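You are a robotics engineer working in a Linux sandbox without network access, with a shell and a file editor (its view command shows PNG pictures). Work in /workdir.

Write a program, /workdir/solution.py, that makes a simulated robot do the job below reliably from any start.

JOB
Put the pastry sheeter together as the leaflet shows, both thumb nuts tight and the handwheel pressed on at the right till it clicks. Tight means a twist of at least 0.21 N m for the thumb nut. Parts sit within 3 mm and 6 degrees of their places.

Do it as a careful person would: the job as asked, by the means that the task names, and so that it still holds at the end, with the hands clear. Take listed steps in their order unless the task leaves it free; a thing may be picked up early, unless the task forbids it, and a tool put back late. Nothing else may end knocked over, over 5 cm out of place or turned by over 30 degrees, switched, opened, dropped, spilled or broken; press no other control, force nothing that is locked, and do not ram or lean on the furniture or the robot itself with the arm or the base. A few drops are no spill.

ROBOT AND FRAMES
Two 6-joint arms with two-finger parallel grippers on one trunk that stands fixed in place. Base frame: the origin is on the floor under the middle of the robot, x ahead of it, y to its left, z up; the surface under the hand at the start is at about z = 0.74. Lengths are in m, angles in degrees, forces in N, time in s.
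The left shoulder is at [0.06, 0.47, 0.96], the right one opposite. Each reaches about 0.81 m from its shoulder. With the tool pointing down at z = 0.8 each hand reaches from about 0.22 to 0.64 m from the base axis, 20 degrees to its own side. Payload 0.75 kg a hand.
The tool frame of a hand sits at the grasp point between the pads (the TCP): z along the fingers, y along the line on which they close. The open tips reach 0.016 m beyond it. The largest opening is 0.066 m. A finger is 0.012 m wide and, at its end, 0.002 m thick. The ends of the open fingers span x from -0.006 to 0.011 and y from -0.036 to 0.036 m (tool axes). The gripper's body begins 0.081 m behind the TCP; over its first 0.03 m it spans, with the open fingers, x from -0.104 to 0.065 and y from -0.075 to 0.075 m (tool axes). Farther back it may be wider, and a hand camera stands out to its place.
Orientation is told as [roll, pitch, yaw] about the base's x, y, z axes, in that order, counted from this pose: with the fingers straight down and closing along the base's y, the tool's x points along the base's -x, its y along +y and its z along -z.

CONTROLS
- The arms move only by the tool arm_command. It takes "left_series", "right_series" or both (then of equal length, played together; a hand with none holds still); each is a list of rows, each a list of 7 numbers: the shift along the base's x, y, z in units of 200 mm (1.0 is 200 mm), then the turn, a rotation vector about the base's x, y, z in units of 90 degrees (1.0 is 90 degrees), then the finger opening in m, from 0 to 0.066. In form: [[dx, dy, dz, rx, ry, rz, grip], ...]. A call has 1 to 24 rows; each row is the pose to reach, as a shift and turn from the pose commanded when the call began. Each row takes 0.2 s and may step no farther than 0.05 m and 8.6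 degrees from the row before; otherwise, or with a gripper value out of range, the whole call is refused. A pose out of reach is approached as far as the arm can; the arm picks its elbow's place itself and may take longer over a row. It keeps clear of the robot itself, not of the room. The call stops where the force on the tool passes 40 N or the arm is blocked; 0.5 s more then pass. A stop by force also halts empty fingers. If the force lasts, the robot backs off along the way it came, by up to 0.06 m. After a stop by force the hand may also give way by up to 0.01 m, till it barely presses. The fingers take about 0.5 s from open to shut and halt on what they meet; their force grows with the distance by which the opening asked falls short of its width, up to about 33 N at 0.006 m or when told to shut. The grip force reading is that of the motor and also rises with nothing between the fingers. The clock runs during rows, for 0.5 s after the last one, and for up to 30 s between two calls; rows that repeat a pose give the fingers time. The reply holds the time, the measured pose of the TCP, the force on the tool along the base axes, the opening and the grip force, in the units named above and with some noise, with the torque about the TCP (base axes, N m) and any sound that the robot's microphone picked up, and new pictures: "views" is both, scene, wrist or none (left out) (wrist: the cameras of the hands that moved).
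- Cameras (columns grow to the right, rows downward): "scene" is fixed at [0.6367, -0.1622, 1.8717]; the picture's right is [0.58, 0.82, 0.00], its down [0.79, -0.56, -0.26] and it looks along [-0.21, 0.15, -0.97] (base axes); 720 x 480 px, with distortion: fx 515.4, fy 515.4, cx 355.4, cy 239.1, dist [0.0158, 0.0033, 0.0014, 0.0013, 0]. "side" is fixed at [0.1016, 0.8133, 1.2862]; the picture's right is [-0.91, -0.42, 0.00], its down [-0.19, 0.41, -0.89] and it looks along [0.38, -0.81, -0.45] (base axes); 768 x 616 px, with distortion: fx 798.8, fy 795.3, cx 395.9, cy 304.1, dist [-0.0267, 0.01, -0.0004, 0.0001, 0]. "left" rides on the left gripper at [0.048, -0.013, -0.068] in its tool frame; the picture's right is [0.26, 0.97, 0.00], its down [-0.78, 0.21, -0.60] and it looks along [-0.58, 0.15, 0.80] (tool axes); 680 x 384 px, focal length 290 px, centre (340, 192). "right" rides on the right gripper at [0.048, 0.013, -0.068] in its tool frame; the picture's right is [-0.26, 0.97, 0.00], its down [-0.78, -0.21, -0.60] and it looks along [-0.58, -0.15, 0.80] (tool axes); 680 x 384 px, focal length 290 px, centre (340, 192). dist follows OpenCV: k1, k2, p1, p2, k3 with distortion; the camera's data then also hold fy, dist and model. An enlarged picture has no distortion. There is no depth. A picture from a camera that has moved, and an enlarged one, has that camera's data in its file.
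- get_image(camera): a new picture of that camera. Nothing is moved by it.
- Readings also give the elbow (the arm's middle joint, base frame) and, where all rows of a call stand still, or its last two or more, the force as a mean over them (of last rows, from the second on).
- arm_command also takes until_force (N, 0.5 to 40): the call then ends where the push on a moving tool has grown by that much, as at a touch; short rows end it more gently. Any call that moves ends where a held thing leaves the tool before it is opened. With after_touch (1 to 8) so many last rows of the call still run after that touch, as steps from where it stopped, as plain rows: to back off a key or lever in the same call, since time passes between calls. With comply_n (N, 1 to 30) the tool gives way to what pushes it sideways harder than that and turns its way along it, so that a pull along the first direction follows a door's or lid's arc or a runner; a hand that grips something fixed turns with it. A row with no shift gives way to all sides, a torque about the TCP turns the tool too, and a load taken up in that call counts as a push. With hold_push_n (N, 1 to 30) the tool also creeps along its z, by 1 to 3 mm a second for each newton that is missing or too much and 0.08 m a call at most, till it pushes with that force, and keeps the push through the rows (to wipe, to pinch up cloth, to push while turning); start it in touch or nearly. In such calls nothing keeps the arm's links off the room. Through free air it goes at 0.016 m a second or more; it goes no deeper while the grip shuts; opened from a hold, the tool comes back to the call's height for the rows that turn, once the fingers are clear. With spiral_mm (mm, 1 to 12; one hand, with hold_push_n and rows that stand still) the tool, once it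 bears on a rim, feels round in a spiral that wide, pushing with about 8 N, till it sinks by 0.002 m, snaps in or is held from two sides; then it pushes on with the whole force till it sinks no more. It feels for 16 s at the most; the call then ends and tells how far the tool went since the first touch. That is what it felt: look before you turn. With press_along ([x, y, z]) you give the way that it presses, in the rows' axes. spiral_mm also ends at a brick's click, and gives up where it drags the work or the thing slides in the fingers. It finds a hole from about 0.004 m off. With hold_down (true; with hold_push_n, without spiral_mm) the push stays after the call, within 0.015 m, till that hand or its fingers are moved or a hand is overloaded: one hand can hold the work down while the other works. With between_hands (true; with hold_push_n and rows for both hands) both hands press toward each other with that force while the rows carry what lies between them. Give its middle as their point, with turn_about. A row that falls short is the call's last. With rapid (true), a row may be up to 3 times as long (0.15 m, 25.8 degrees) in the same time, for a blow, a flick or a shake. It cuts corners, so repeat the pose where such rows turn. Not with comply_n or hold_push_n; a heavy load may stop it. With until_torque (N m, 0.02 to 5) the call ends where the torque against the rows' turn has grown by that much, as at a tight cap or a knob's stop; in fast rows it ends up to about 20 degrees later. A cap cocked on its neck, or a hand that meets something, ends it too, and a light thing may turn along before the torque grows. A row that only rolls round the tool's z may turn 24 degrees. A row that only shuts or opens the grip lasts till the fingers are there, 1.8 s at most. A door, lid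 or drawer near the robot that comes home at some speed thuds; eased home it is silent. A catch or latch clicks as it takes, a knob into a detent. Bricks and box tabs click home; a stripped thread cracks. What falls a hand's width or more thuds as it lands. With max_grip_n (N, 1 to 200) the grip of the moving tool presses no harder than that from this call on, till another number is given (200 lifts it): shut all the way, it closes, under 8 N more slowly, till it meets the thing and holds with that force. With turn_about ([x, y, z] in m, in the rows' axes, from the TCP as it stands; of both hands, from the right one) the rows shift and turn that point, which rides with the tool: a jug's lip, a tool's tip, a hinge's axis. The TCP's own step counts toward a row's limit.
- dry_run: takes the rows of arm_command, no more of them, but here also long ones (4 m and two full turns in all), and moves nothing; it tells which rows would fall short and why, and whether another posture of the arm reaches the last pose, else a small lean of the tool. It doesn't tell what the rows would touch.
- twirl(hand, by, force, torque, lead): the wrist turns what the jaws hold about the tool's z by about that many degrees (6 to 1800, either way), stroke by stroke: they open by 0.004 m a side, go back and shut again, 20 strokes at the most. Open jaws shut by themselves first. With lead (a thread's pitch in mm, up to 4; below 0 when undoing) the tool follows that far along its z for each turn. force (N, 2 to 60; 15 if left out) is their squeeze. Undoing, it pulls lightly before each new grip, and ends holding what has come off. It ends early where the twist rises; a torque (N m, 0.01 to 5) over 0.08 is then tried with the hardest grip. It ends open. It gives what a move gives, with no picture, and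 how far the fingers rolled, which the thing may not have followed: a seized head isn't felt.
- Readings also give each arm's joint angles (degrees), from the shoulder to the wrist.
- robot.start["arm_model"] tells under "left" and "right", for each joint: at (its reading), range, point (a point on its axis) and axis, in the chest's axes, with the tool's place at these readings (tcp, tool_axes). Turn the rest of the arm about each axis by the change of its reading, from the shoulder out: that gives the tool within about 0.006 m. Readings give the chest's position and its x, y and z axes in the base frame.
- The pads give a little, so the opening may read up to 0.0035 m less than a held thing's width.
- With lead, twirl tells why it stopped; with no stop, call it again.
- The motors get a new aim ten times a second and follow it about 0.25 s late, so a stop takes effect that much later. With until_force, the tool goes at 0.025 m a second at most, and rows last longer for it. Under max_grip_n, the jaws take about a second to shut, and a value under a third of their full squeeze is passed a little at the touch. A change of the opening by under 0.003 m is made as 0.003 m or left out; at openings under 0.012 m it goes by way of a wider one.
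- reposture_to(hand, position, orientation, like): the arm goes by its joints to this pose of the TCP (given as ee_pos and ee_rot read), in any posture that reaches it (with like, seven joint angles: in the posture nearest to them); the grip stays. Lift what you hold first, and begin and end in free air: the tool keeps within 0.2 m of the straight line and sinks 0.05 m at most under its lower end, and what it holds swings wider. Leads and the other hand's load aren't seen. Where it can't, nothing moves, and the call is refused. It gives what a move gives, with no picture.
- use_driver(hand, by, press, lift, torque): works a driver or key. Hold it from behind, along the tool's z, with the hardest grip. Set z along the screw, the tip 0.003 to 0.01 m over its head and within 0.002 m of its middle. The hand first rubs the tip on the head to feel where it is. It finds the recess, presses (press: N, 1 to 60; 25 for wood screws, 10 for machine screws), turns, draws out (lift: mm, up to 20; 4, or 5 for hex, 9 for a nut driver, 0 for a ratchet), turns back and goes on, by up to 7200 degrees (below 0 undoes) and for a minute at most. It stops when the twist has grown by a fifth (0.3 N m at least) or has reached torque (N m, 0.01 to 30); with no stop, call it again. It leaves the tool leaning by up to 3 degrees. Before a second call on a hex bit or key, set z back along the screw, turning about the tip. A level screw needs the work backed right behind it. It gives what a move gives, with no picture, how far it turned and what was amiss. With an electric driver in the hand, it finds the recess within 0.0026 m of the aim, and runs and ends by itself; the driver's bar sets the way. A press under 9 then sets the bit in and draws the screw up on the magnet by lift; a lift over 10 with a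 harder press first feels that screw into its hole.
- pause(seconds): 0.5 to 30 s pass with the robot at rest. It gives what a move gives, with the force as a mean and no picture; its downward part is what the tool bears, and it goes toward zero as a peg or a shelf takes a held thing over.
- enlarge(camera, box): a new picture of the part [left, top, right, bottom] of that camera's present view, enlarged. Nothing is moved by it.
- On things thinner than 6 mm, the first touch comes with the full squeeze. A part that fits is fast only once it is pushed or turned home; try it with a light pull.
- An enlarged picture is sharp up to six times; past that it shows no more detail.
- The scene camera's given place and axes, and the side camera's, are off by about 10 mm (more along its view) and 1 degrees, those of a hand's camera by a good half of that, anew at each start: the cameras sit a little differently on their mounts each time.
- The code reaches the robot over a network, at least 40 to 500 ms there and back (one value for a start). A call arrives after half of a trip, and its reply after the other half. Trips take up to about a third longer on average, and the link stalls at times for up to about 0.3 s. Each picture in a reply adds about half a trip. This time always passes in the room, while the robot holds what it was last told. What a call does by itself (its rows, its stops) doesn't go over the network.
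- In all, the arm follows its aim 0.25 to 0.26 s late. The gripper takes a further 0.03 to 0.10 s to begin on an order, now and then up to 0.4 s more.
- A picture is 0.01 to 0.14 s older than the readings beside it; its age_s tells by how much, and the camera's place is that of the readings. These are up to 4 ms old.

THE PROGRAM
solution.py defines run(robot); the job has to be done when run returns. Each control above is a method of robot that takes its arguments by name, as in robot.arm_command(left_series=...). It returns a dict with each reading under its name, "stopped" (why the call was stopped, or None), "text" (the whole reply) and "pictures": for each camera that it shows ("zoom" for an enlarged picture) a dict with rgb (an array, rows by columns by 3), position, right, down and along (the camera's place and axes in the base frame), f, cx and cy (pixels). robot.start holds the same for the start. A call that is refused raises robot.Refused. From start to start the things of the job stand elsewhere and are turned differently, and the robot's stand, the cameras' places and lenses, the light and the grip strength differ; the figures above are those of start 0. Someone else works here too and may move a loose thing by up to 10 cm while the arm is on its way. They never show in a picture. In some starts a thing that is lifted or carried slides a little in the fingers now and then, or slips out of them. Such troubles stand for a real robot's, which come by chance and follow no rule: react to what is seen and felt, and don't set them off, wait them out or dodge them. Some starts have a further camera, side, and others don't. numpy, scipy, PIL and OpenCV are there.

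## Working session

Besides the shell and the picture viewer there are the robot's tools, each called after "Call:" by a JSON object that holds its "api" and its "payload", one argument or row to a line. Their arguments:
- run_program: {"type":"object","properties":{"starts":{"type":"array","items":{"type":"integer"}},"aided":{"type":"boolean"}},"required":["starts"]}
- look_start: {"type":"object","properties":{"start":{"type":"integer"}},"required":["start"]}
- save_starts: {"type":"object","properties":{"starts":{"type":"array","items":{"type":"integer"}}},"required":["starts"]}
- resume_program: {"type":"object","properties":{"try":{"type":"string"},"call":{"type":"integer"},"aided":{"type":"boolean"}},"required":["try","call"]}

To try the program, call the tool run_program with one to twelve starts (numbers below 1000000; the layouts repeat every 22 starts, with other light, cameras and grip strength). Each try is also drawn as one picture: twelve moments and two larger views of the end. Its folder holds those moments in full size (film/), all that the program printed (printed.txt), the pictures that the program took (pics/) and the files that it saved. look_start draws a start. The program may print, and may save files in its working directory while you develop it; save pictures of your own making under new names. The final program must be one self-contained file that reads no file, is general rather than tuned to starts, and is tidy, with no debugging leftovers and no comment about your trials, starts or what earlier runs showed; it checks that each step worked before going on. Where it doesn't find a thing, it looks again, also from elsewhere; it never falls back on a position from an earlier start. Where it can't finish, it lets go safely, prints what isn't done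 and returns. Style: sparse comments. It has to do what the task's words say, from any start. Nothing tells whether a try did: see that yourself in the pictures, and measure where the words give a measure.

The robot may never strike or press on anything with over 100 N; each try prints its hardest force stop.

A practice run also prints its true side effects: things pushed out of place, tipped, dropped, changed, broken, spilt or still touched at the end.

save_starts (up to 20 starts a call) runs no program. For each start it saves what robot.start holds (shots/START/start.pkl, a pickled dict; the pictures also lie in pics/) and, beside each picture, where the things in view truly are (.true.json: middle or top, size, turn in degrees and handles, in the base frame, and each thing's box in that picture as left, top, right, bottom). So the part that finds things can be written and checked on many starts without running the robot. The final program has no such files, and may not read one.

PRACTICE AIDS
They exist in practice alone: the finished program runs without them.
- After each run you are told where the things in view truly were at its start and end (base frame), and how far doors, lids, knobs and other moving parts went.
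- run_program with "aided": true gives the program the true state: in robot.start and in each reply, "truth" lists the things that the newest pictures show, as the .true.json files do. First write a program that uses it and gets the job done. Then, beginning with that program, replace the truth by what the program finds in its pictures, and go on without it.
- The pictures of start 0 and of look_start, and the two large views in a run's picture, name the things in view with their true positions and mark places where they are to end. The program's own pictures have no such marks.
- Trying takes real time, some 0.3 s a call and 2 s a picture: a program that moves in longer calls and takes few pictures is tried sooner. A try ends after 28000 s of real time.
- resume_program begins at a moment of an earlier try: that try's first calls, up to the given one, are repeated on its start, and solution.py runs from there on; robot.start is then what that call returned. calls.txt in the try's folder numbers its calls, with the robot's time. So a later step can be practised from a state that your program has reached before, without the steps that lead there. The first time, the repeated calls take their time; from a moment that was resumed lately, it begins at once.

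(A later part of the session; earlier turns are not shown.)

```bash
cd /workdir; cat src/80_cell.py src/88_handling.py
```

```text
# ---------------------------------------------------------------- the workplace

def around(place, extent):
    return place + np.array(list(itertools.product((-extent, extent), (-extent, extent), (-0.015, 0.02))))


class Workplace:
    """The two arms and what is known of the things on the bench."""

    def __init__(self, robot):
        self.robot, self.kinds, self.parts = robot, make_kinds(), []
        self.seats = make_seats(self.kinds)
        self.scene, self.trunk, self.arms, self.reserved = None, None, [], []
        self.wide, FRAME.T = View(robot.start['pictures']['scene']), pose()

    def set_up(self):
        for name in ('scene', 'side', 'left', 'right'):
            picture = self.robot.start['pictures'].get(name)
            world = picture and find_mat(Shot(camera_pose(picture), [View(picture)]))
            if world is not None:
                break
        else:
            raise Trouble('the mat is not in sight')
        self.scene = inv(world) @ camera_pose(self.robot.start['pictures']['scene'])
        self.trunk = Body(TRUNK, inv(world), 'trunk')
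        self.arms = [Arm(self.robot, side, inv(world)) for side in ('left', 'right')]
        for arm in self.arms:
            arm.synchronise()
        for arm in self.arms:
            self.calibrate(arm)
            self.trunk.T = arm.model.base
            self.park(arm)

    def bodies(self, *without):
        return [b for b in [FRAME, HOLDERS] + self.parts if b not in without]

    def terrain(self, *without):
        return Terrain(self.bodies(*without) + [MAT, LEAFLET, self.trunk])

    def park(self, arm):
        if not arm.parked:
            arm.travel(arm.PARKED, self.terrain())

    def take_turn(self, arm):
        for other in self.arms:
            if other is not arm:
                self.park(other)

    def viewpoints(self, arm, target, distances, floor, count=1500):
        """Readings at which the hand's camera looks at target past the fingers, well above the level floor."""
        rng = np.random.default_rng(len(arm.model.sightings))
        sight = Rotation.from_euler('zyz', rng.uniform([-180, 0, -180], [180, 58, 180], (count, 3)), True).as_matrix()
        seen_at = np.column_stack([rng.uniform(-0.35, 0.35, count), rng.uniform(-0.38, -0.22, count), np.ones(count)])
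        cameras = np.tile(np.eye(4), (count, 1, 1))
        cameras[:, :3, :3] = sight @ DOWN @ Rotation.from_rotvec(np.cross(unit(seen_at), Z)).as_matrix()
        cameras[:, :3, 3] = target + sight[:, :, 2] * rng.uniform(*distances, (count, 1))
        tools = cameras @ inv(arm.model.mount)
        arm.fix = np.eye(4)
        q, cost = arm.postures(tools)
        terrain, found = self.terrain(), []
        for i in np.argsort(cost)[:min(np.isfinite(cost).sum(), 120)]:
            points = arm.outline(tools[i], WIDE)[::4]
            if points[:, 2].min() > floor and terrain.headroom(points)[-1] > 0.025:
                found.append((q[i], cost[i], cameras[i]))
        return found

    def calibrate(self, arm):
        """Looks at the sheeter's frame from many postures, each time from the least known."""
        landmarks, middle = [FRAME, MAT], 0.07 * Z
        corners = np.array(list(itertools.product((-0.1, 0.1), (-0.11, 0.11), (0, 0.15))))
        for _ in range(14):
            known = len(arm.model.sightings)
            if known >= 7:
                return
            views = self.viewpoints(arm, middle, (0.24, 0.42), 0.24 if known < 2 else 0.19)
            if not views:
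                break
            if known < 2:
                views.sort(key=lambda v: v[1] + norm(v[0] - arm.q))
                q = next(v[0] for v in views if norm(v[0] - arm.q) > 0.3)
            else:
                q = max(views, key=lambda v: np.linalg.slogdet(arm.model.doubt(v[0]))[1] - 0.3 * v[1])[0]
            self.take_turn(arm)
            arm.travel(q, self.terrain())
            arm.sight(arm.shoot(*[corners] * (known > 1)), landmarks, [FRAME], fresh=known < 4)
        if len(arm.model.sightings) < 4:
            raise Trouble(f'the {arm.side} hand does not see the sheeter')

    def missing(self, kind):
        return sum(s.kind is kind for s in self.seats) - sum(p.kind is kind for p in self.parts)

    def overview(self):
        """A shot of the whole bench from the fixed camera, with the arms out of the way."""
        self.take_turn(None)
        shot = Shot(self.scene, [View(self.robot.get_image(camera='scene')['pictures']['scene'])])
        locate_scene(shot, self.bodies())
        shot.views += close_up(self.robot, 'scene', shot, apply(FRAME.T, FRAME.shape.vertices))
        located = fit(shot, [shot], [FRAME, MAT], self.bodies(), 3 * MM, stiffness(0.02, 1 * DEG))
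        log(f'overview {located.score:.2f}') #DBG
        keep('overview', shot, [FRAME, MAT], self.bodies()) #DBG
        self.scene = shot.T
        return shot

    def witness(self, body):
        """The fixed camera's close view of a body, past the arms."""
        links = [Body(b.shape, inv(self.scene) @ b.T, b.name, b.margin) for arm in self.arms for b in arm.links()]
        shot = Shot(self.scene, [self.wide], links)
        shot.views = close_up(self.robot, 'scene', shot, apply(body.T, body.shape.vertices))
        return shot

    def follow_sheeter(self):
        """Notes where the sheeter has slid to, if the fixed camera sees that it has."""
        shot, others = self.witness(FRAME), self.bodies()
        still = Fit(shot.T, match([shot], [FRAME], others, 0.6 * MM, 4), None)
        for spread, grain in ((2, 1.2), (30, 4)):
            shot.T = self.scene
            prior = hinged(shot.T, FRAME.T[:3, 3], stiffness(np.r_[spread, spread, 0.1] * MM, np.r_[0.03, 0.03, spread ** 0.6] * DEG))
            located = search(shot, [shot], [FRAME], others, prior, grain * MM, int(500 * grain), 2, 4)
            if located.score > 0.5 or still.count < 300:
                break
        step = offset(self.scene @ inv(shot.T) @ FRAME.T, FRAME.T) * [1, 1, 0, 0, 0, 1]
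        slide = moved(FRAME.T, step) @ inv(FRAME.T)
        log(f' sheeter {still.score:.2f} -> {located.score:.2f} n {located.count}', step / UNITS) #DBG
        keep('sheeter', shot, [FRAME], others) #DBG
        if located.count > 200 and located.score > max(0.5, still.score + 0.06) and norm(step[:2]) + 0.1 * abs(step[5]) > 0.8 * MM:
            for thing in [FRAME, *self.seats, *(p for p in self.parts if p.seat)]:
                thing.T = slide @ thing.T
            for seat in self.seats:
                seat.way, seat.lean = slide[:3, :3] @ seat.way, slide[:3, :3] @ seat.lean

    def closer(self, shot, camera, points):
        return Shot(shot.T, shot.views[:1] + close_up(self.robot, camera, shot, points), shot.riders)

    def examine(self, shot, camera, kinds, place, radius, fits=lying):
        """Takes a closer picture of a place and adds the part there, if there is one."""
        closer = self.closer(shot, camera, around(place, max(kind.shape.radius for kind in kinds) + radius))
        found = [identify(closer, kind, place, radius, self.bodies(), fits=fits) for kind in kinds]
        _, merit, part = max(found, key=lambda f: f[0])
        keep('examine', closer, [part] if part else [], self.bodies()) #DBG
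        log(f' examine {camera} {fits.__name__}', (place / MM).round(), [(k.name, round(float(f[1]), 2)) for k, f in zip(kinds, found)], part and tell(part.T)) #DBG
        if merit > 0.5:
            self.parts.append(part)

    def hunt(self, shot, camera, kinds):
        """Adds the missing parts of these kinds that the shot shows."""
        for kind in sorted(kinds, key=lambda k: (k.holder is None, -k.shape.radius)):
            if self.missing(kind) and kind.holder is not None:
                part = Part(kind, kind.holder.copy())
                if self.confirm(self.closer(shot, camera, apply(part.T, part.shape.vertices)), part, 3 * MM) > 0.4:
                    self.parts.append(part)
            tried = []
            while self.missing(kind) and len(tried) < 5:
                places = (p for p, _ in patches(shot, kind, self.bodies())
                          if all(norm(p - t) > kind.shape.radius * 0.6 for t in tried))
                place = next(places, None)
                if place is None:
                    break
                tried.append(place)
                alike = [k for k in self.kinds.values() if self.missing(k) and k.small and k.colour == kind.colour]
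                self.examine(shot, camera, alike if kind.small else [kind], place, 0.016 if kind.small else 0.05)

    def rummage(self, shot, camera, kind, count):
        """Looks for a part that has landed on other things: where it fell, and where its colour shows."""
        terrain = Terrain(self.bodies() + [MAT])
        known = self.bodies() if kind.colour == 'steel' else [p for p in self.parts if p.kind.colour == kind.colour]
        places = [(terrain.first_hit(shot.T[:3, 3], place), 0.016 if kind.small else 0.05)
                  for place, _ in itertools.islice(patches(shot, kind, known), 3 * count)]
        if kind.fall is not None:
            places.sort(key=lambda p: norm(p[0][:2] - kind.fall[:2]) > 0.12)
            places.insert(count - 1, (terrain.first_hit(kind.fall, kind.fall * [1, 1, 0]), 0.035 if kind.small else 0.08))
        for place, radius in places[:count]:
            if self.missing(kind):
                self.examine(shot, camera, [kind], place, radius, tumbled)

    def confirm(self, shot, part, reach):
        """Fits a part that should be about where it was, and returns the merit of that."""
        others = self.bodies(part)
        located = fit(part, [shot], [part], others, reach, resting(part, reach, 4 * DEG), gap=4)
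        merit = located.score * tint(shot, part, others)
        log(f' confirm {part.name} {located.score:.2f} {merit:.2f} n {located.count}', tell(part.T)) #DBG
        keep('confirm', shot, [part], others) #DBG
        return merit


# ---------------------------------------------------------------- taking and leaving parts

class Handling(Workplace):

    def loose(self, kind):
        return [p for p in self.parts if p.kind is kind and not p.seat]

    def find(self, *kinds):
        """Looks for the missing parts of these kinds, first from the fixed camera and then from the hands."""
        def scan(shot, camera, count):
            self.hunt(shot, camera, self.kinds.values())
            for kind in filter(self.missing, kinds):
                self.rummage(shot, camera, kind, count)

        scan(self.overview(), 'scene', 4)
        falls = [kind.fall[:2] for kind in kinds if kind.fall is not None]
        for x, y in falls + list(itertools.product((-0.14, 0.07), (0.36, 0.12, -0.12, -0.36))):
            if any(map(self.missing, kinds)) and (arm := self.look_at(np.array([x, y, 0]), (0.28, 0.4))):
                scan(arm.shoot(), arm.side, 2)

    def look_at(self, place, distances=(0.17, 0.26), rating=lambda camera: -2 * camera[2, 2]):
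        """Brings a free hand's camera to bear on a place from the pose that rates best. Returns that arm."""
        views = [(rating(camera) - 0.3 * cost - 0.3 * arm.parked, arm, q) for arm in self.arms if not arm.load
                 for q, cost, camera in self.viewpoints(arm, place, distances, 0.05)]
        if not views:
            return None
        _, arm, q = max(views, key=lambda v: v[0])
        self.take_turn(arm)
        arm.travel(q, self.terrain(), WIDE)
        return arm

    def recheck(self, arm, part):
        """Looks at a loose part from close by, and finds it again if it has moved a little."""
        kind, place = part.kind, part.centre
        shot = arm.shoot(around(place, min(kind.shape.radius, 0.06) + 0.006))
        others = self.bodies(part)
        located = search(part, [shot], [part], others, resting(part, 3 * MM, 3 * DEG, 2 * MM), 0.8 * MM, 800, 2, 4)
        if located.score < 0.65 and kind.long:
            located = search(part, [shot], [part], others, resting(part, 10 * MM, 6 * DEG, 2 * MM), 1.2 * MM, 3000, 4, 4)
        merit, rank = appraise(shot, part, located, others, 0.75)
        log(f' recheck {part.name} {located.score:.2f} {merit:.2f} n {located.count}', tell(part.T), 'by', (part.centre - place) / MM) #DBG
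        for fits, enough in ((lying, 1 if kind.small and place[2] < 0.03 else 0.6), (tumbled, 0.52)):
            if merit < enough:
                other = identify(shot, kind, place, 0.016 if kind.small else 0.04, others, 0.7, fits)
                log(f'   {fits.__name__} {other[1]:.2f} rank {other[0]:.2f} vs {rank:.2f}', other[2] and tell(other[2].T)) #DBG
                if other[0] > rank and other[0] > rank * reluctance(shot, part, other[2].T):
                    rank, merit, part.T = other[0], other[1], other[2].T
        keep('recheck', shot, [part], others) #DBG
        if merit < 0.42:
            self.forget(part)
            raise Trouble(f'the {kind.name} is no longer where it was')

    def forget(self, part):
        self.parts.remove(part)
        part.kind.fall = part.centre

    def study(self, part):
        """Looks at a part from a side that shows which way up it is."""
        arm = self.look_at(part.centre, rating=lambda T: -4 * abs(unit(part.centre - T[:3, 3]) @ part.T[:3, 0]) - T[2, 2])
        if arm:
            self.recheck(arm, part)

    def approach(self, part, seat, move):
        """Brings a hand near the part. Returns the move, or another that suits the part's true pose."""
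        for _ in range(4):
            if not move:
                break
            self.take_turn(move.arm)
            near, terrain = backed_off(move.start.tool), self.terrain()
            part.failures.append((move.arm, move.start.tool))
            move.arm.go(near, terrain, WIDE if terrain.clearance(apply(near, hand_points(WIDE))) == 4 else move.start.opening)
            part.failures.pop()
            self.recheck(move.arm, part)
            T, angle = part.kind.likeness(part.T, move.start.T)
            shift = norm(offset(T @ move.grasp.T, move.start.tool)[:3])
            if angle < 12 * DEG and shift < 8 * MM:
                cramped, move.start.opening = room(self.terrain(part), T @ move.grasp.T, move.grasp.width)
                if cramped < 3 or shift < 2 * MM and np.isfinite(cramped):
                    move.start.T = T
                    return move
            move = plan(self, part, seat)
        raise Trouble(f'the {part.name} keeps eluding the hand')

    def pick(self, part, move):
        arm, T = move.arm, move.start.T @ move.grasp.T
        part.failures.append((arm, T))
        arm.set_grip(move.start.opening)
        arm.line(moved(T, 0.7 * offset(backed_off(T), T)), moved(T, 1.0 * MM * Z))
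        miss = arm.reach(T, 2.2 * MM, 4)
        log(f' at grasp', offset(arm.tool, T) / UNITS) #DBG
        if miss < 3.5 * MM:
            if move.grasp.groping:
                arm.line(moved(T, -0.013 * Z), pace=0.004, free=False)
            arm.set_grip(0)
        log(f' shut {arm.opening/MM:.1f} of {move.grasp.width/MM:.1f} force', arm.reply[arm.side + '_gripper_force'], offset(arm.tool, T) / UNITS) #DBG
        if miss >= 3.5 * MM or not arm.spans(move.grasp.width):
            arm.set_grip(max(move.start.opening, min(arm.opening + 6 * MM, WIDE)))
            arm.line(backed_off(T))
            raise Trouble(f'the fingers missed the {part.name}')
        self.parts.remove(part)
        load = inv(arm.tool) @ move.start.T
        load[1, 3] -= (inv(arm.tool) @ T)[1, 3]
        arm.take(Part(part.kind, load), move.grasp.width)
        self.lift(arm, 0.04, 1)
        self.feel(arm, arm.shoot(arm.load_box()))

    def lift(self, arm, rise, margin):
        """Raises the hand until it is clear by that margin, after drawing a wheel off the shaft."""
        stops, shaft = [arm.tool], self.seats[-1]
        if arm.load and norm(offset(arm.tool @ arm.load.T, shaft.T)[:3]) < 0.025 and arm.load.kind is shaft.kind:
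            stops.append(moved(arm.tool, -0.025 * shaft.way))
        stops.append(arm.above(moved(stops[-1], rise * Z), self.terrain(), margin))
        if norm(offset(stops[-1], arm.tool)) > 0.5 * MM:
            arm.line(*stops[1:], free=False)

    def fetch(self, seat):
        """Picks up a part for the seat, first one that lies askew in it."""
        self.reserved = []
        if self.missing(seat.kind):
            self.find(seat.kind)
        if not self.loose(seat.kind):
            raise Trouble(f'no {seat.kind.name} is in sight')
        part = min(self.loose(seat.kind), key=lambda p: (norm(p.centre[:2] - seat.T[:2, 3]) > 0.04, p.tries // 2, -p.centre[1]))
        part.tries += 1
        doubtful = part.tries == 1 and not part.parting and (abs(part.T[2, 0]) > 0.5 or part.centre[2] > 0.045)
        move = not doubtful and plan(self, part, seat)
        if not move:
            self.study(part)
            move = plan(self, part, seat)
        if not move or move.cost > 3 * REGRASP:
            other, aside = make_room(self, part, seat, move.cost if move else np.inf)
            if other:
                return self.pick(other, self.approach(other, None, aside))
        return self.pick(part, self.approach(part, seat, move) if move else self.go_back(part))

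    def go_back(self, part):
        """Brings the hand back to where it let the part go. Returns the move that grips it there."""
        move, part.parting = part.parting, None
        shift = move and apply(part.T @ move.grasp.T, TIP) - apply(move.start.tool, TIP)
        if not move or norm(shift) > 8 * MM:
            raise Trouble(f'no grasp takes the {part.name} to its place')
        T = moved(move.start.tool, np.r_[shift[:2], max(shift[2], 0)])
        move.start.T, move.grasp.T = part.T, inv(part.T) @ T
        self.take_turn(move.arm)
        move.arm.go(backed_off(T), self.terrain(), move.start.opening)
        move.arm.sight(move.arm.shoot(), [FRAME], self.bodies())
        return move

    def feel(self, arm, shot, settled=False):
        """Finds how the part sits between the fingers. Returns how far it has shifted."""
        if arm.opening < 0.8 * MM:
            raise Trouble(f'the {arm.load.name} has slipped out')
        tool = shot.T @ inv(arm.model.mount)
        part, shots = Part(arm.load.kind, tool @ arm.load.T), [Shot(shot.T, shot.views, shot.riders[:1])]
        if part.kind.long and norm((part.centre - FRAME.centre)[:2]) < 0.12:
            shots.append(self.witness(part))
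        start, best = part.T, None
        for slip, grain, count in ((0, 0.55, 300), (1, 0.7, 600), (4, 1.4, 1800), (8, 2, 3000)):
            part.T = start
            located, sway = search_held(part, tool, shots, self.bodies(), gripped(start, tool, slip, settled), grain * MM, count)
            if best is None or located.evidence > best.evidence + 7 * slip ** 0.5 + 0.015 * best.count:
                best, correction = located, sway
            if slip and best.score > max(0.65, arm.load.score - 0.1):
                break
        part.T = correction @ best.T #DBG
        log(f' feel {best.score:.2f} n {best.count} slip {slip}', offset(inv(tool) @ best.T, arm.load.T) / UNITS, 'sway', offset(correction @ tool, tool) / UNITS, 'sd', np.sqrt(np.diag(np.linalg.inv(best.information))) / UNITS) #DBG
        for s, tag in zip(shots, ('feel', 'witness')): keep(tag, s, [part], self.bodies()) #DBG
        if best.score < 0.3 and (best.count > 100 or not part.kind.long):
            raise Trouble(f'the {part.name} cannot be made out in the hand')
        arm.load.T, arm.load.score, arm.fix = inv(tool) @ best.T, best.score, correction @ arm.fix
        return norm(apply(best.T @ inv(start) @ tool, -0.07 * Z) - apply(tool, -0.07 * Z))

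    def feel_steady(self, arm, shot):
        if self.feel(arm, shot, True) > 7 * MM:
            raise Trouble(f'the {arm.load.name} has shifted in the fingers')

    def let_go(self, arm, opening):
        """Opens the fingers and draws the hand back. Returns the part."""
        part = Part(arm.load.kind, arm.tool @ arm.load.T)
        here = arm.tool
        part.parting = Move(arm, Grasp(inv(arm.load.T), arm.width, 0), [Hold(part.T, here, opening, 0, None)] * 2, 0)
        arm.line(here, free=False)
        arm.set_grip(opening)
        arm.take(None, 0)
        self.parts.append(part)
        arm.line(backed_off(here), free=False)
        return part

    def set_down(self, arm, move=None, blind=False):
        """Leaves the load on the mat, where the move ends or else where that is easiest."""
        move = move or plan(self, arm.load, None, arm)
        if not move:
            raise Trouble(f'there is no room to leave the {arm.load.name}')
        hold = move.end
        arm.hover(moved(hold.T @ inv(arm.load.T), 0.025 * Z), self.terrain())
        if not blind:
            self.feel_steady(arm, arm.shoot(arm.load_box()))
            arm.reach(moved(hold.T @ inv(arm.load.T), 6 * MM * Z), 1.5 * MM, 2)
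        arm.line(moved(hold.T @ inv(arm.load.T), -4 * MM * Z), pace=0.004, free=False)
        log(' set down', offset(arm.tool @ arm.load.T, hold.T) / UNITS) #DBG
        part = self.let_go(arm, hold.opening)
        part.T = pose(part.T[:3, 3] * [1, 1, 0] + hold.T[2, 3] * Z, hold.T[:3, :3])
        return part

    def recover(self):
        """Draws the hands up into free air after trouble, and sees what they still hold."""
        for arm in self.arms:
            arm.adrift = True
            if arm.load:
                arm.set_grip(0)
                if arm.opening < 0.8 * MM:
                    arm.load.kind.fall = apply(arm.tool, arm.load.centre)
                    arm.take(None, 0)
                elif not arm.spans(arm.width):
                    arm.width = arm.opening + 0.8 * MM
            if not arm.load and arm.opening > arm.grip + 4 * MM:
                arm.set_grip(arm.opening + 8 * MM)
            if not arm.parked:
                self.lift(arm, 0, 2)
            try:
                if arm.load:
                    self.feel(arm, arm.shoot(arm.load_box()), True)
            except Trouble:
                self.forget(self.set_down(arm, blind=True))

    def stand_back(self):
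        """Sets down whatever is still held and parks both arms."""
        for attempt in range(4):
            try:
                if attempt:
                    self.recover()
                for arm in self.arms:
                    if arm.load:
                        self.set_down(arm)
                return self.take_turn(None)
            except (Trouble, self.robot.Refused) as trouble:
                print(f'While standing back: {trouble}.')
```

```bash
cd /workdir; cat src/90_job.py src/50_terrain.py
```

```text
# ---------------------------------------------------------------- the job

PITCH = 1.25 * MM
TIGHT = 0.24
PATIENCE = 8


class Fitting:
    """A held part on its way into its seat; heights are distances still to go."""

    def __init__(self, arm, hold):
        self.arm, self.hold, self.seat, self.bias = arm, hold, hold.seat, np.zeros(3)

    def tool(self, height, lean=0.0):
        return pose(self.bias + self.seat.lean * lean - self.seat.way * height) @ self.hold.T @ inv(self.arm.load.T)

    def height(self):
        ends = self.seat.kind.ends
        return ((apply(self.hold.T, ends) - apply(self.arm.tool @ self.arm.load.T, ends)) @ self.seat.way).max()

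    def aim_off(self):
        """Shifts the aim against the way that the part has strayed from the seat's axis."""
        stray = offset(self.arm.tool @ self.arm.load.T, self.hold.T)[:3]
        self.bias = np.clip(-0.5 * stray, -1.2 * MM, 1.2 * MM) * (np.abs(self.seat.way + self.seat.lean / MM) < 0.5)

    def error(self): #DBG
        return offset(self.arm.tool @ self.arm.load.T, self.hold.T) / UNITS #DBG

    def poise(self, height, lean):
        """Stops short of a gate, with the arm's heading right; the other joints move on the way in."""
        for _ in range(3):
            path = self.arm.trace([self.tool(height, lean)])
            self.arm.follow(path, 0.011)
            log('  above', self.error()) #DBG
            if abs(self.arm.q[0] - path[-1][0]) < 0.07 * DEG:
                break


class Job(Handling):

    def align(self, arm, seat, thorough=False):
        """Measures the sheeter and the held part in one shot, or the sheeter from aside if it is hidden."""
        shot = arm.shoot(np.vstack([arm.load_box(), arm.load_box() + seat.way * 0.03]))
        if arm.sight(shot, [FRAME], self.bodies()) < 150 and thorough and self.peek(arm, shot):
            shot = arm.shoot(arm.load_box())
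        self.feel_steady(arm, shot)

    def peek(self, arm, shot):
        """Steps aside to where the load hides least of the sheeter, sights that and comes back."""
        here, terrain, vantages = arm.tool, self.terrain(), []
        for step in itertools.product((-0.06, 0, 0.06), (-0.08, 0, 0.08), [0.025]):
            T = moved(here, np.array(step))
            if arm.postures(T[None])[1][0] < 4 and terrain.clearance(arm.outline(moved(T, -0.02 * Z), arm.opening)) == 4:
                aside = Shot(T @ arm.model.mount, shot.views[:1], shot.riders)
                vantages.append((len(aside.visible(shot.views[0], FRAME, self.bodies())[0]), T))
        if vantages:
            arm.line(moved(here, 0.012 * Z), max(vantages, key=lambda v: v[0])[1], pace=0.02)
            arm.sight(arm.shoot(FRAME.shape.vertices), [FRAME], self.bodies())
            arm.line(moved(here, 0.012 * Z), pace=0.02)
        return bool(vantages)

    def enter(self, fitting, gate):
        """Tries the part against the guides, lightly, until it slips in between them."""
        arm, seat = fitting.arm, fitting.seat
        inside = max(gate - 7 * MM, fitting.hold.release - 3 * MM)
        fresh = fitting.height() < gate + 0.05
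        for attempt in range(6):
            fitting.poise(gate + 6 * MM + 5 * norm(seat.lean), -2)
            if not fresh:
                self.align(arm, seat)
                if norm(np.cross(offset(fitting.tool(0, -2), arm.tool)[:3], seat.way)) > 1.2 * MM:
                    fitting.poise(gate + 6 * MM + 5 * norm(seat.lean), -2)
            ramp = []
            if seat.lean.any():
                arm.line(fitting.tool(gate + 3.5 * MM, -2), pace=0.004, free=False)
                ramp = [fitting.tool(gate + 1.5 * MM, 1.2)]
            arm.line(*ramp, fitting.tool(inside, 0.8), pace=0.004, free=False)
            log('  peck ', fitting.error()) #DBG
            if seat.kind.long:
                self.feel(arm, arm.shoot(arm.load_box()), True)
            if fitting.height() < gate - 2.5 * MM:
                fitting.bias = np.zeros(3)
                return
            fitting.aim_off()
            if norm(offset(fitting.tool(0), fitting.hold.tool)[3:]) > 8 * DEG:
                raise Trouble(f'the {seat.label} has turned in the fingers')
            arm.line(moved(arm.tool, -0.008 * seat.way), fitting.tool(gate + 0.012 + 5 * norm(seat.lean), -2))
            fresh = attempt % 3 != 1
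        raise Trouble(f'the {seat.label} does not enter')

    def slide_in(self, fitting):
        arm, seat = fitting.arm, fitting.seat
        for gate in seat.gates:
            self.enter(fitting, gate)
        if seat.label in STOP_AT: raise Halt() #DBG
        depth, aim = max(fitting.hold.release, seat.short), min(fitting.hold.release, fitting.height())
        fitting.bias = seat.snug * np.sign((fitting.hold.T[:3, 2] * X).round(2))
        for push in (0, 5, 12, 20):
            arm.line(fitting.tool(aim - push * MM), pace=0.004 if seat.short else 0.008, free=False)
            log('  down ', push, fitting.error()) #DBG
            if fitting.height() < depth + 2 * MM:
                return
        if fitting.height() > min(depth + 6 * MM, seat.gates[-1] - 3 * MM):
            raise Trouble(f'the {seat.label} sticks on the way in')

    def insert(self, arm, hold):
        seat, fitting = hold.seat, Fitting(arm, hold)
        clear = seat.gates[0] + 0.014
        arm.hover(fitting.tool(clear), self.terrain())
        self.align(arm, seat, True)
        arm.heard.clear()
        seat.failures.append((arm, hold.tool))
        try:
            self.slide_in(fitting)
        except Trouble:
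            arm.line(moved(arm.tool, -seat.way * max(clear - fitting.height(), 0.005)), free=False)
            raise
        part = self.let_go(arm, hold.opening)
        part.seat = seat
        self.inspect(arm, part, not seat.short or arm.clicked and not seat.screwed)

    def measure(self, shots, part, home):
        """Fits a part that was left at its seat. Returns the score, whether it sits right, and whether that is sure."""
        seat, others, best = part.seat, self.bodies(part), None
        gap = np.clip(seat.distance(part.T), 0, 0 if home else seat.gates[-1])
        expected = moved(seat.nearest(part.T), -seat.way * gap)
        for scale in (1, 3):
            part.T = expected
            prior = stiffness((1 + 2 * np.abs(seat.way)) * MM * scale, (2 + 10 * seat.axle) * DEG * scale)
            located = search(part, shots, [part], others, prior, 0.7 * MM * scale ** 0.5, 600 * scale, 2, 4)
            if best is None or located.score > best.score + 0.05:
                best = located
            if best.score > 0.65:
                break
        part.T = best.T
        seated = seat.nearest(part.T)
        gap = np.clip(seat.distance(part.T), 0, 0 if home else seat.gates[-1] - 5.5 * MM)
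        middle = part.shape.centre * (not seat.short)
        shift = norm(apply(part.T, middle) - apply(seated, middle) + seat.way * gap)
        slant, spread = norm(offset(part.T, seated)[3:]), np.sqrt(np.trace(np.linalg.inv(best.information)[:3, :3]))
        log(f' inspect {seat.label} {best.score:.2f} n {best.count}', offset(part.T, seated) / UNITS, 'sd', np.sqrt(np.diag(np.linalg.inv(best.information))) / UNITS) #DBG
        keep('inspect', shots[-1], [part], others) #DBG
        shifted = shift > (2.4 if home or seat.screwed else 4) * MM
        tilted = slant > (3.5 if not seat.short else 5.5 if home else 10 if seat.screwed else 15) * DEG
        return best.score, best.score > 0.45 and not shifted and not tilted, shift + 2 * spread < 3 * MM

    def inspect(self, arm, part, home):
        """Makes sure that a part is at home in its seat, or else that it is well on its way."""
        seat, shots = part.seat, []

        def rating(camera):
            sights = [unit(part.centre - T[:3, 3]) for T in [camera] + [s.T for s in shots]]
            aside = Shot(camera, shots[0].views[:1], shots[0].riders)
            seen = len(aside.visible(aside.views[0], part, self.bodies(), 2)[0])
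            return np.log(seen + 1) + 2 * norm(np.cross(sights[0], seat.way)) + norm(np.cross(sights[0], sights[1:]), axis=1).min()

        while arm:
            shots.append(arm.shoot(apply(seat.nearest(part.T), part.shape.vertices)))
            arm.sight(shots[-1], [FRAME], self.bodies())
            score, right, sure = self.measure(shots, part, home)
            if right and (sure or len(shots) > 1) or len(shots) > 2:
                break
            arm = self.look_at(part.centre, rating=rating)
        if not right:
            part.seat = None
            if score < 0.45:
                self.forget(part)
            raise Trouble(f'the {seat.label} does not sit right')
        seat.done = home

    def twist(self, arm, tools, axis):
        """The twist that a nut holds out in a slow stroke, less the friction of the arm's joints."""
        arm.set_grip(0.04)
        arm.line(*tools[::-1], pace=0.02)
        readings = []
        for k in range(1, 13):
            arm.line(moved(tools[0], np.r_[0, 0, 0, -4 * k * DEG * Z], axis), free=False)
            readings.append(arm.wrench(axis)[1][2])
            if k == 3:
                arm.set_grip(0)
        arm.set_grip(0.04)
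        log('  twists', np.array(readings)) #DBG
        return np.mean(sorted(readings)[-2:]) - np.mean(readings[:3])

    def screw(self, nut):
        """Turns a nut down its stud until the pads slip on it."""
        seat = nut.seat
        arm, tools = widest_stroke(self, nut, seat)
        axis, height = seat.T[:3, 3], np.clip(seat.distance(nut.T), 0, seat.short + 1 * MM)
        gain, twists = PITCH * (len(tools) - 1) / 48, []
        self.take_turn(arm)
        arm.go(backed_off(moved(tools[-1], height * Z)), self.terrain(), 0.04)
        arm.sight(arm.shoot(), [FRAME], self.bodies())
        arm.reach(moved(tools[-1], height * Z), 2 * MM)
        while height > -1.5 * MM and not (len(twists) > 5 and min(twists[-2:]) > np.median(twists) + 0.1):
            height -= gain
            poses, path = pose(max(height, 0) * Z) @ tools, [arm.q]
            for T in poses[::-1]:
                path.insert(0, arm.readings(T, path[0]))
            arm.stroke(path[:-1], 0.04)
            if not arm.spans(28.5 * MM):
                break
            nut.T = moved(seat.T, max(height, 0) * Z)
            twists.append(arm.wrench(axis)[1][2])
        log(f'  strokes {len(twists)} h {height/MM:.1f} op {arm.opening/MM:.1f}', np.array(twists)) #DBG
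        twist = self.twist(arm, poses, axis)
        arm.line(backed_off(arm.tool))
        self.follow_sheeter()
        self.inspect(arm, nut, twist > TIGHT)
        if not seat.done:
            raise Trouble(f'the {seat.label} holds only {twist:.2f} N m')
        print(f'The {seat.label} holds {twist:.2f} N m.')

    def press_home(self, wheel):
        """Presses on the middle of the wheel, harder step by step, until it clicks."""
        (arm, T), way = pressing_pose(self, wheel), wheel.seat.way
        self.take_turn(arm)
        arm.go(moved(T, -0.045 * way), self.terrain(), 0)
        arm.sight(arm.shoot(), [FRAME], self.bodies())
        arm.reach(moved(T, -6 * MM * way), 2 * MM)
        arm.heard.clear()
        try:
            arm.line(moved(T, (wheel.seat.distance(wheel.T) - wheel.seat.short) * way), pace=0.004, free=False)
            for force in range(3, 37, 3):
                arm.press(moved(T, way * max(offset(arm.tool, T)[:3] @ way, 0)), force * way)
                if arm.clicked or norm(np.cross(offset(arm.tool, T)[:3], way)) > 7 * MM:
                    break
        finally:
            arm.line(arm.tool, moved(T, -0.045 * way), free=False, grip=0)
        self.follow_sheeter()
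        self.inspect(arm, wheel, arm.clicked)
        if not wheel.seat.done:
            raise Trouble('the handwheel has not clicked')
        print('The handwheel has clicked.')

    def advance(self, seat):
        """Takes the next step towards filling a seat."""
        self.follow_sheeter()
        for part in self.parts:
            if part.seat is seat and seat.short:
                return self.screw(part) if seat.screwed else self.press_home(part)
            if part.seat is seat:
                return self.inspect(self.look_at(part.centre), part, True)
        arm = next((a for a in self.arms if a.load), None)
        if not arm:
            return self.fetch(seat)
        move = plan(self, arm.load, seat, arm) if arm.load.kind is seat.kind else None
        return self.insert(arm, move.end) if move and move.end.seat else self.set_down(arm, move)

    def fill(self, seat):
        troubles, upset = [], False
        for _ in range(40):
            log('==', seat.label) #DBG
            try:
                if upset:
                    upset = False
                    self.recover()
                upset = True
                self.advance(seat)
                upset = False
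            except Trouble as trouble:
                log('TROUBLE', trouble) #DBG
                troubles.append(trouble)
            checkpoint(self) #DBG
            if seat.done:
                return
            if len(troubles) > PATIENCE:
                raise troubles[-1]
        raise Trouble(f'the {seat.label} gets no nearer to its place')


def run(robot):
    job = Job(robot)
    try:
        job.set_up()
        job.find(*job.kinds.values())
        checkpoint(job) #DBG
        for seat in job.seats:
            job.fill(seat)
    except (Trouble, robot.Refused) as trouble:
        print(f'Giving up: {trouble}.')
    job.stand_back()
    undone = [seat.label for seat in job.seats if not seat.done]
    print(f'Not done: {", ".join(undone)}.' if undone else 'The sheeter is put together.')
# ---------------------------------------------------------------- free space

MARGINS = np.array([1, 2.5, 5, 10]) * MM
CORNER, CELLS = np.array([-330, -760]), np.array([760, 1520])


def relief(body):
    """The body's heights on a millimetre grid, grown by each margin, and the grid's first cell."""
    key = body.T.tobytes()
    if body.relief is None or body.relief[0] != key:
        def cells(points, border):
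            xy = apply(body.T, points)[:, :2] / MM - CORNER
            return [np.clip(v, 0, CELLS).astype(int) for v in (xy.min(0) - border, xy.max(0) + border + 1)]

        low, high = cells(body.shape.vertices, 12)
        height = np.full(np.maximum(high - low, 1), -1, np.float32)
        for planes, corners in zip(body.shape.planes, body.shape.corners):
            a, b = cells(corners, 1)
            n = planes[:, :3] @ body.T[:3, :3].T
            rise = np.where(np.abs(n[:, 2]) < 1e-5, 1e-5, n[:, 2])
            xy = (np.mgrid[a[0]:b[0], a[1]:b[1]].transpose(1, 2, 0) + CORNER) * MM
            z = -(xy @ n[:, :2].T + planes[:, 3] - n @ body.T[:3, 3]) / rise
            top, bottom = z[..., rise > 0].min(-1), z[..., rise < 0].max(-1)
            patch = height[a[0] - low[0]:b[0] - low[0], a[1] - low[1]:b[1] - low[1]]
            np.maximum(patch, np.where(top >= bottom, top, -1), out=patch)
        grown = []
        for margin in MARGINS:
            r = np.arange(-int(margin / MM), int(margin / MM) + 1)
            disc = (np.hypot(*np.meshgrid(r, r)) <= margin / MM).astype(np.uint8)
            grown.append(cv2.dilate(height, disc) + np.float32(margin))
        body.relief = key, low, np.array(grown)[:, :high[0] - low[0], :high[1] - low[1]]
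    return body.relief[1:]


class Terrain:
    """What stands on the bench, as seen from straight above."""

    def __init__(self, bodies):
        self.heights = np.empty((len(MARGINS), *CELLS), np.float32)
        self.heights[:] = (BENCH + MARGINS)[:, None, None]
        for body in bodies:
            (i, j), grown = relief(body)
            patch = self.heights[:, i:i + grown.shape[1], j:j + grown.shape[2]]
            np.maximum(patch, grown, out=patch)

    def gaps(self, points):
        """For each margin, how far the points are above the obstacles."""
        i, j = np.clip(points[..., :2] / MM - CORNER + 0.5, 0, CELLS - 1).astype(int).reshape(-1, 2).T
        return points[..., 2].ravel() - self.heights[:, i, j]

    def headroom(self, points):
        return self.gaps(points).min(1)

    def clearance(self, points):
        """The number of margins by which the points are clear."""
        return int((self.headroom(points) >= 0).sum())

    def first_hit(self, eye, place):
        """Where the line from eye to place first meets the obstacles."""
        line = place + np.outer(np.arange(0.2, 0, -0.004), unit(eye - place))
        hits = line[self.gaps(line)[0] < 8 * MM]
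        return hits[0] if len(hits) else place

    def topple(self, kind, T):
        """The pose in which a part comes to rest when it is let down from T."""
        for _ in range(5):
            points, centre = apply(T, kind.skin[::5]), apply(T, kind.shape.centre)
            hull = ConvexHull(np.column_stack([(points - centre)[:, :2], self.gaps(points)[0]]), qhull_options='QJ')
            planes = hull.equations[hull.equations[:, 2] < -0.01]
            tip = np.cross(Z, planes[(planes[:, 3] / planes[:, 2]).argmin(), :3])
            T = moved(T, np.r_[0, 0, 0, tip / max(norm(tip) / 0.15, 1)], centre)
        return moved(T, -(self.headroom(apply(T, kind.skin))[0] + MARGINS[0]) * Z)


GROUND = Terrain([MAT])
```

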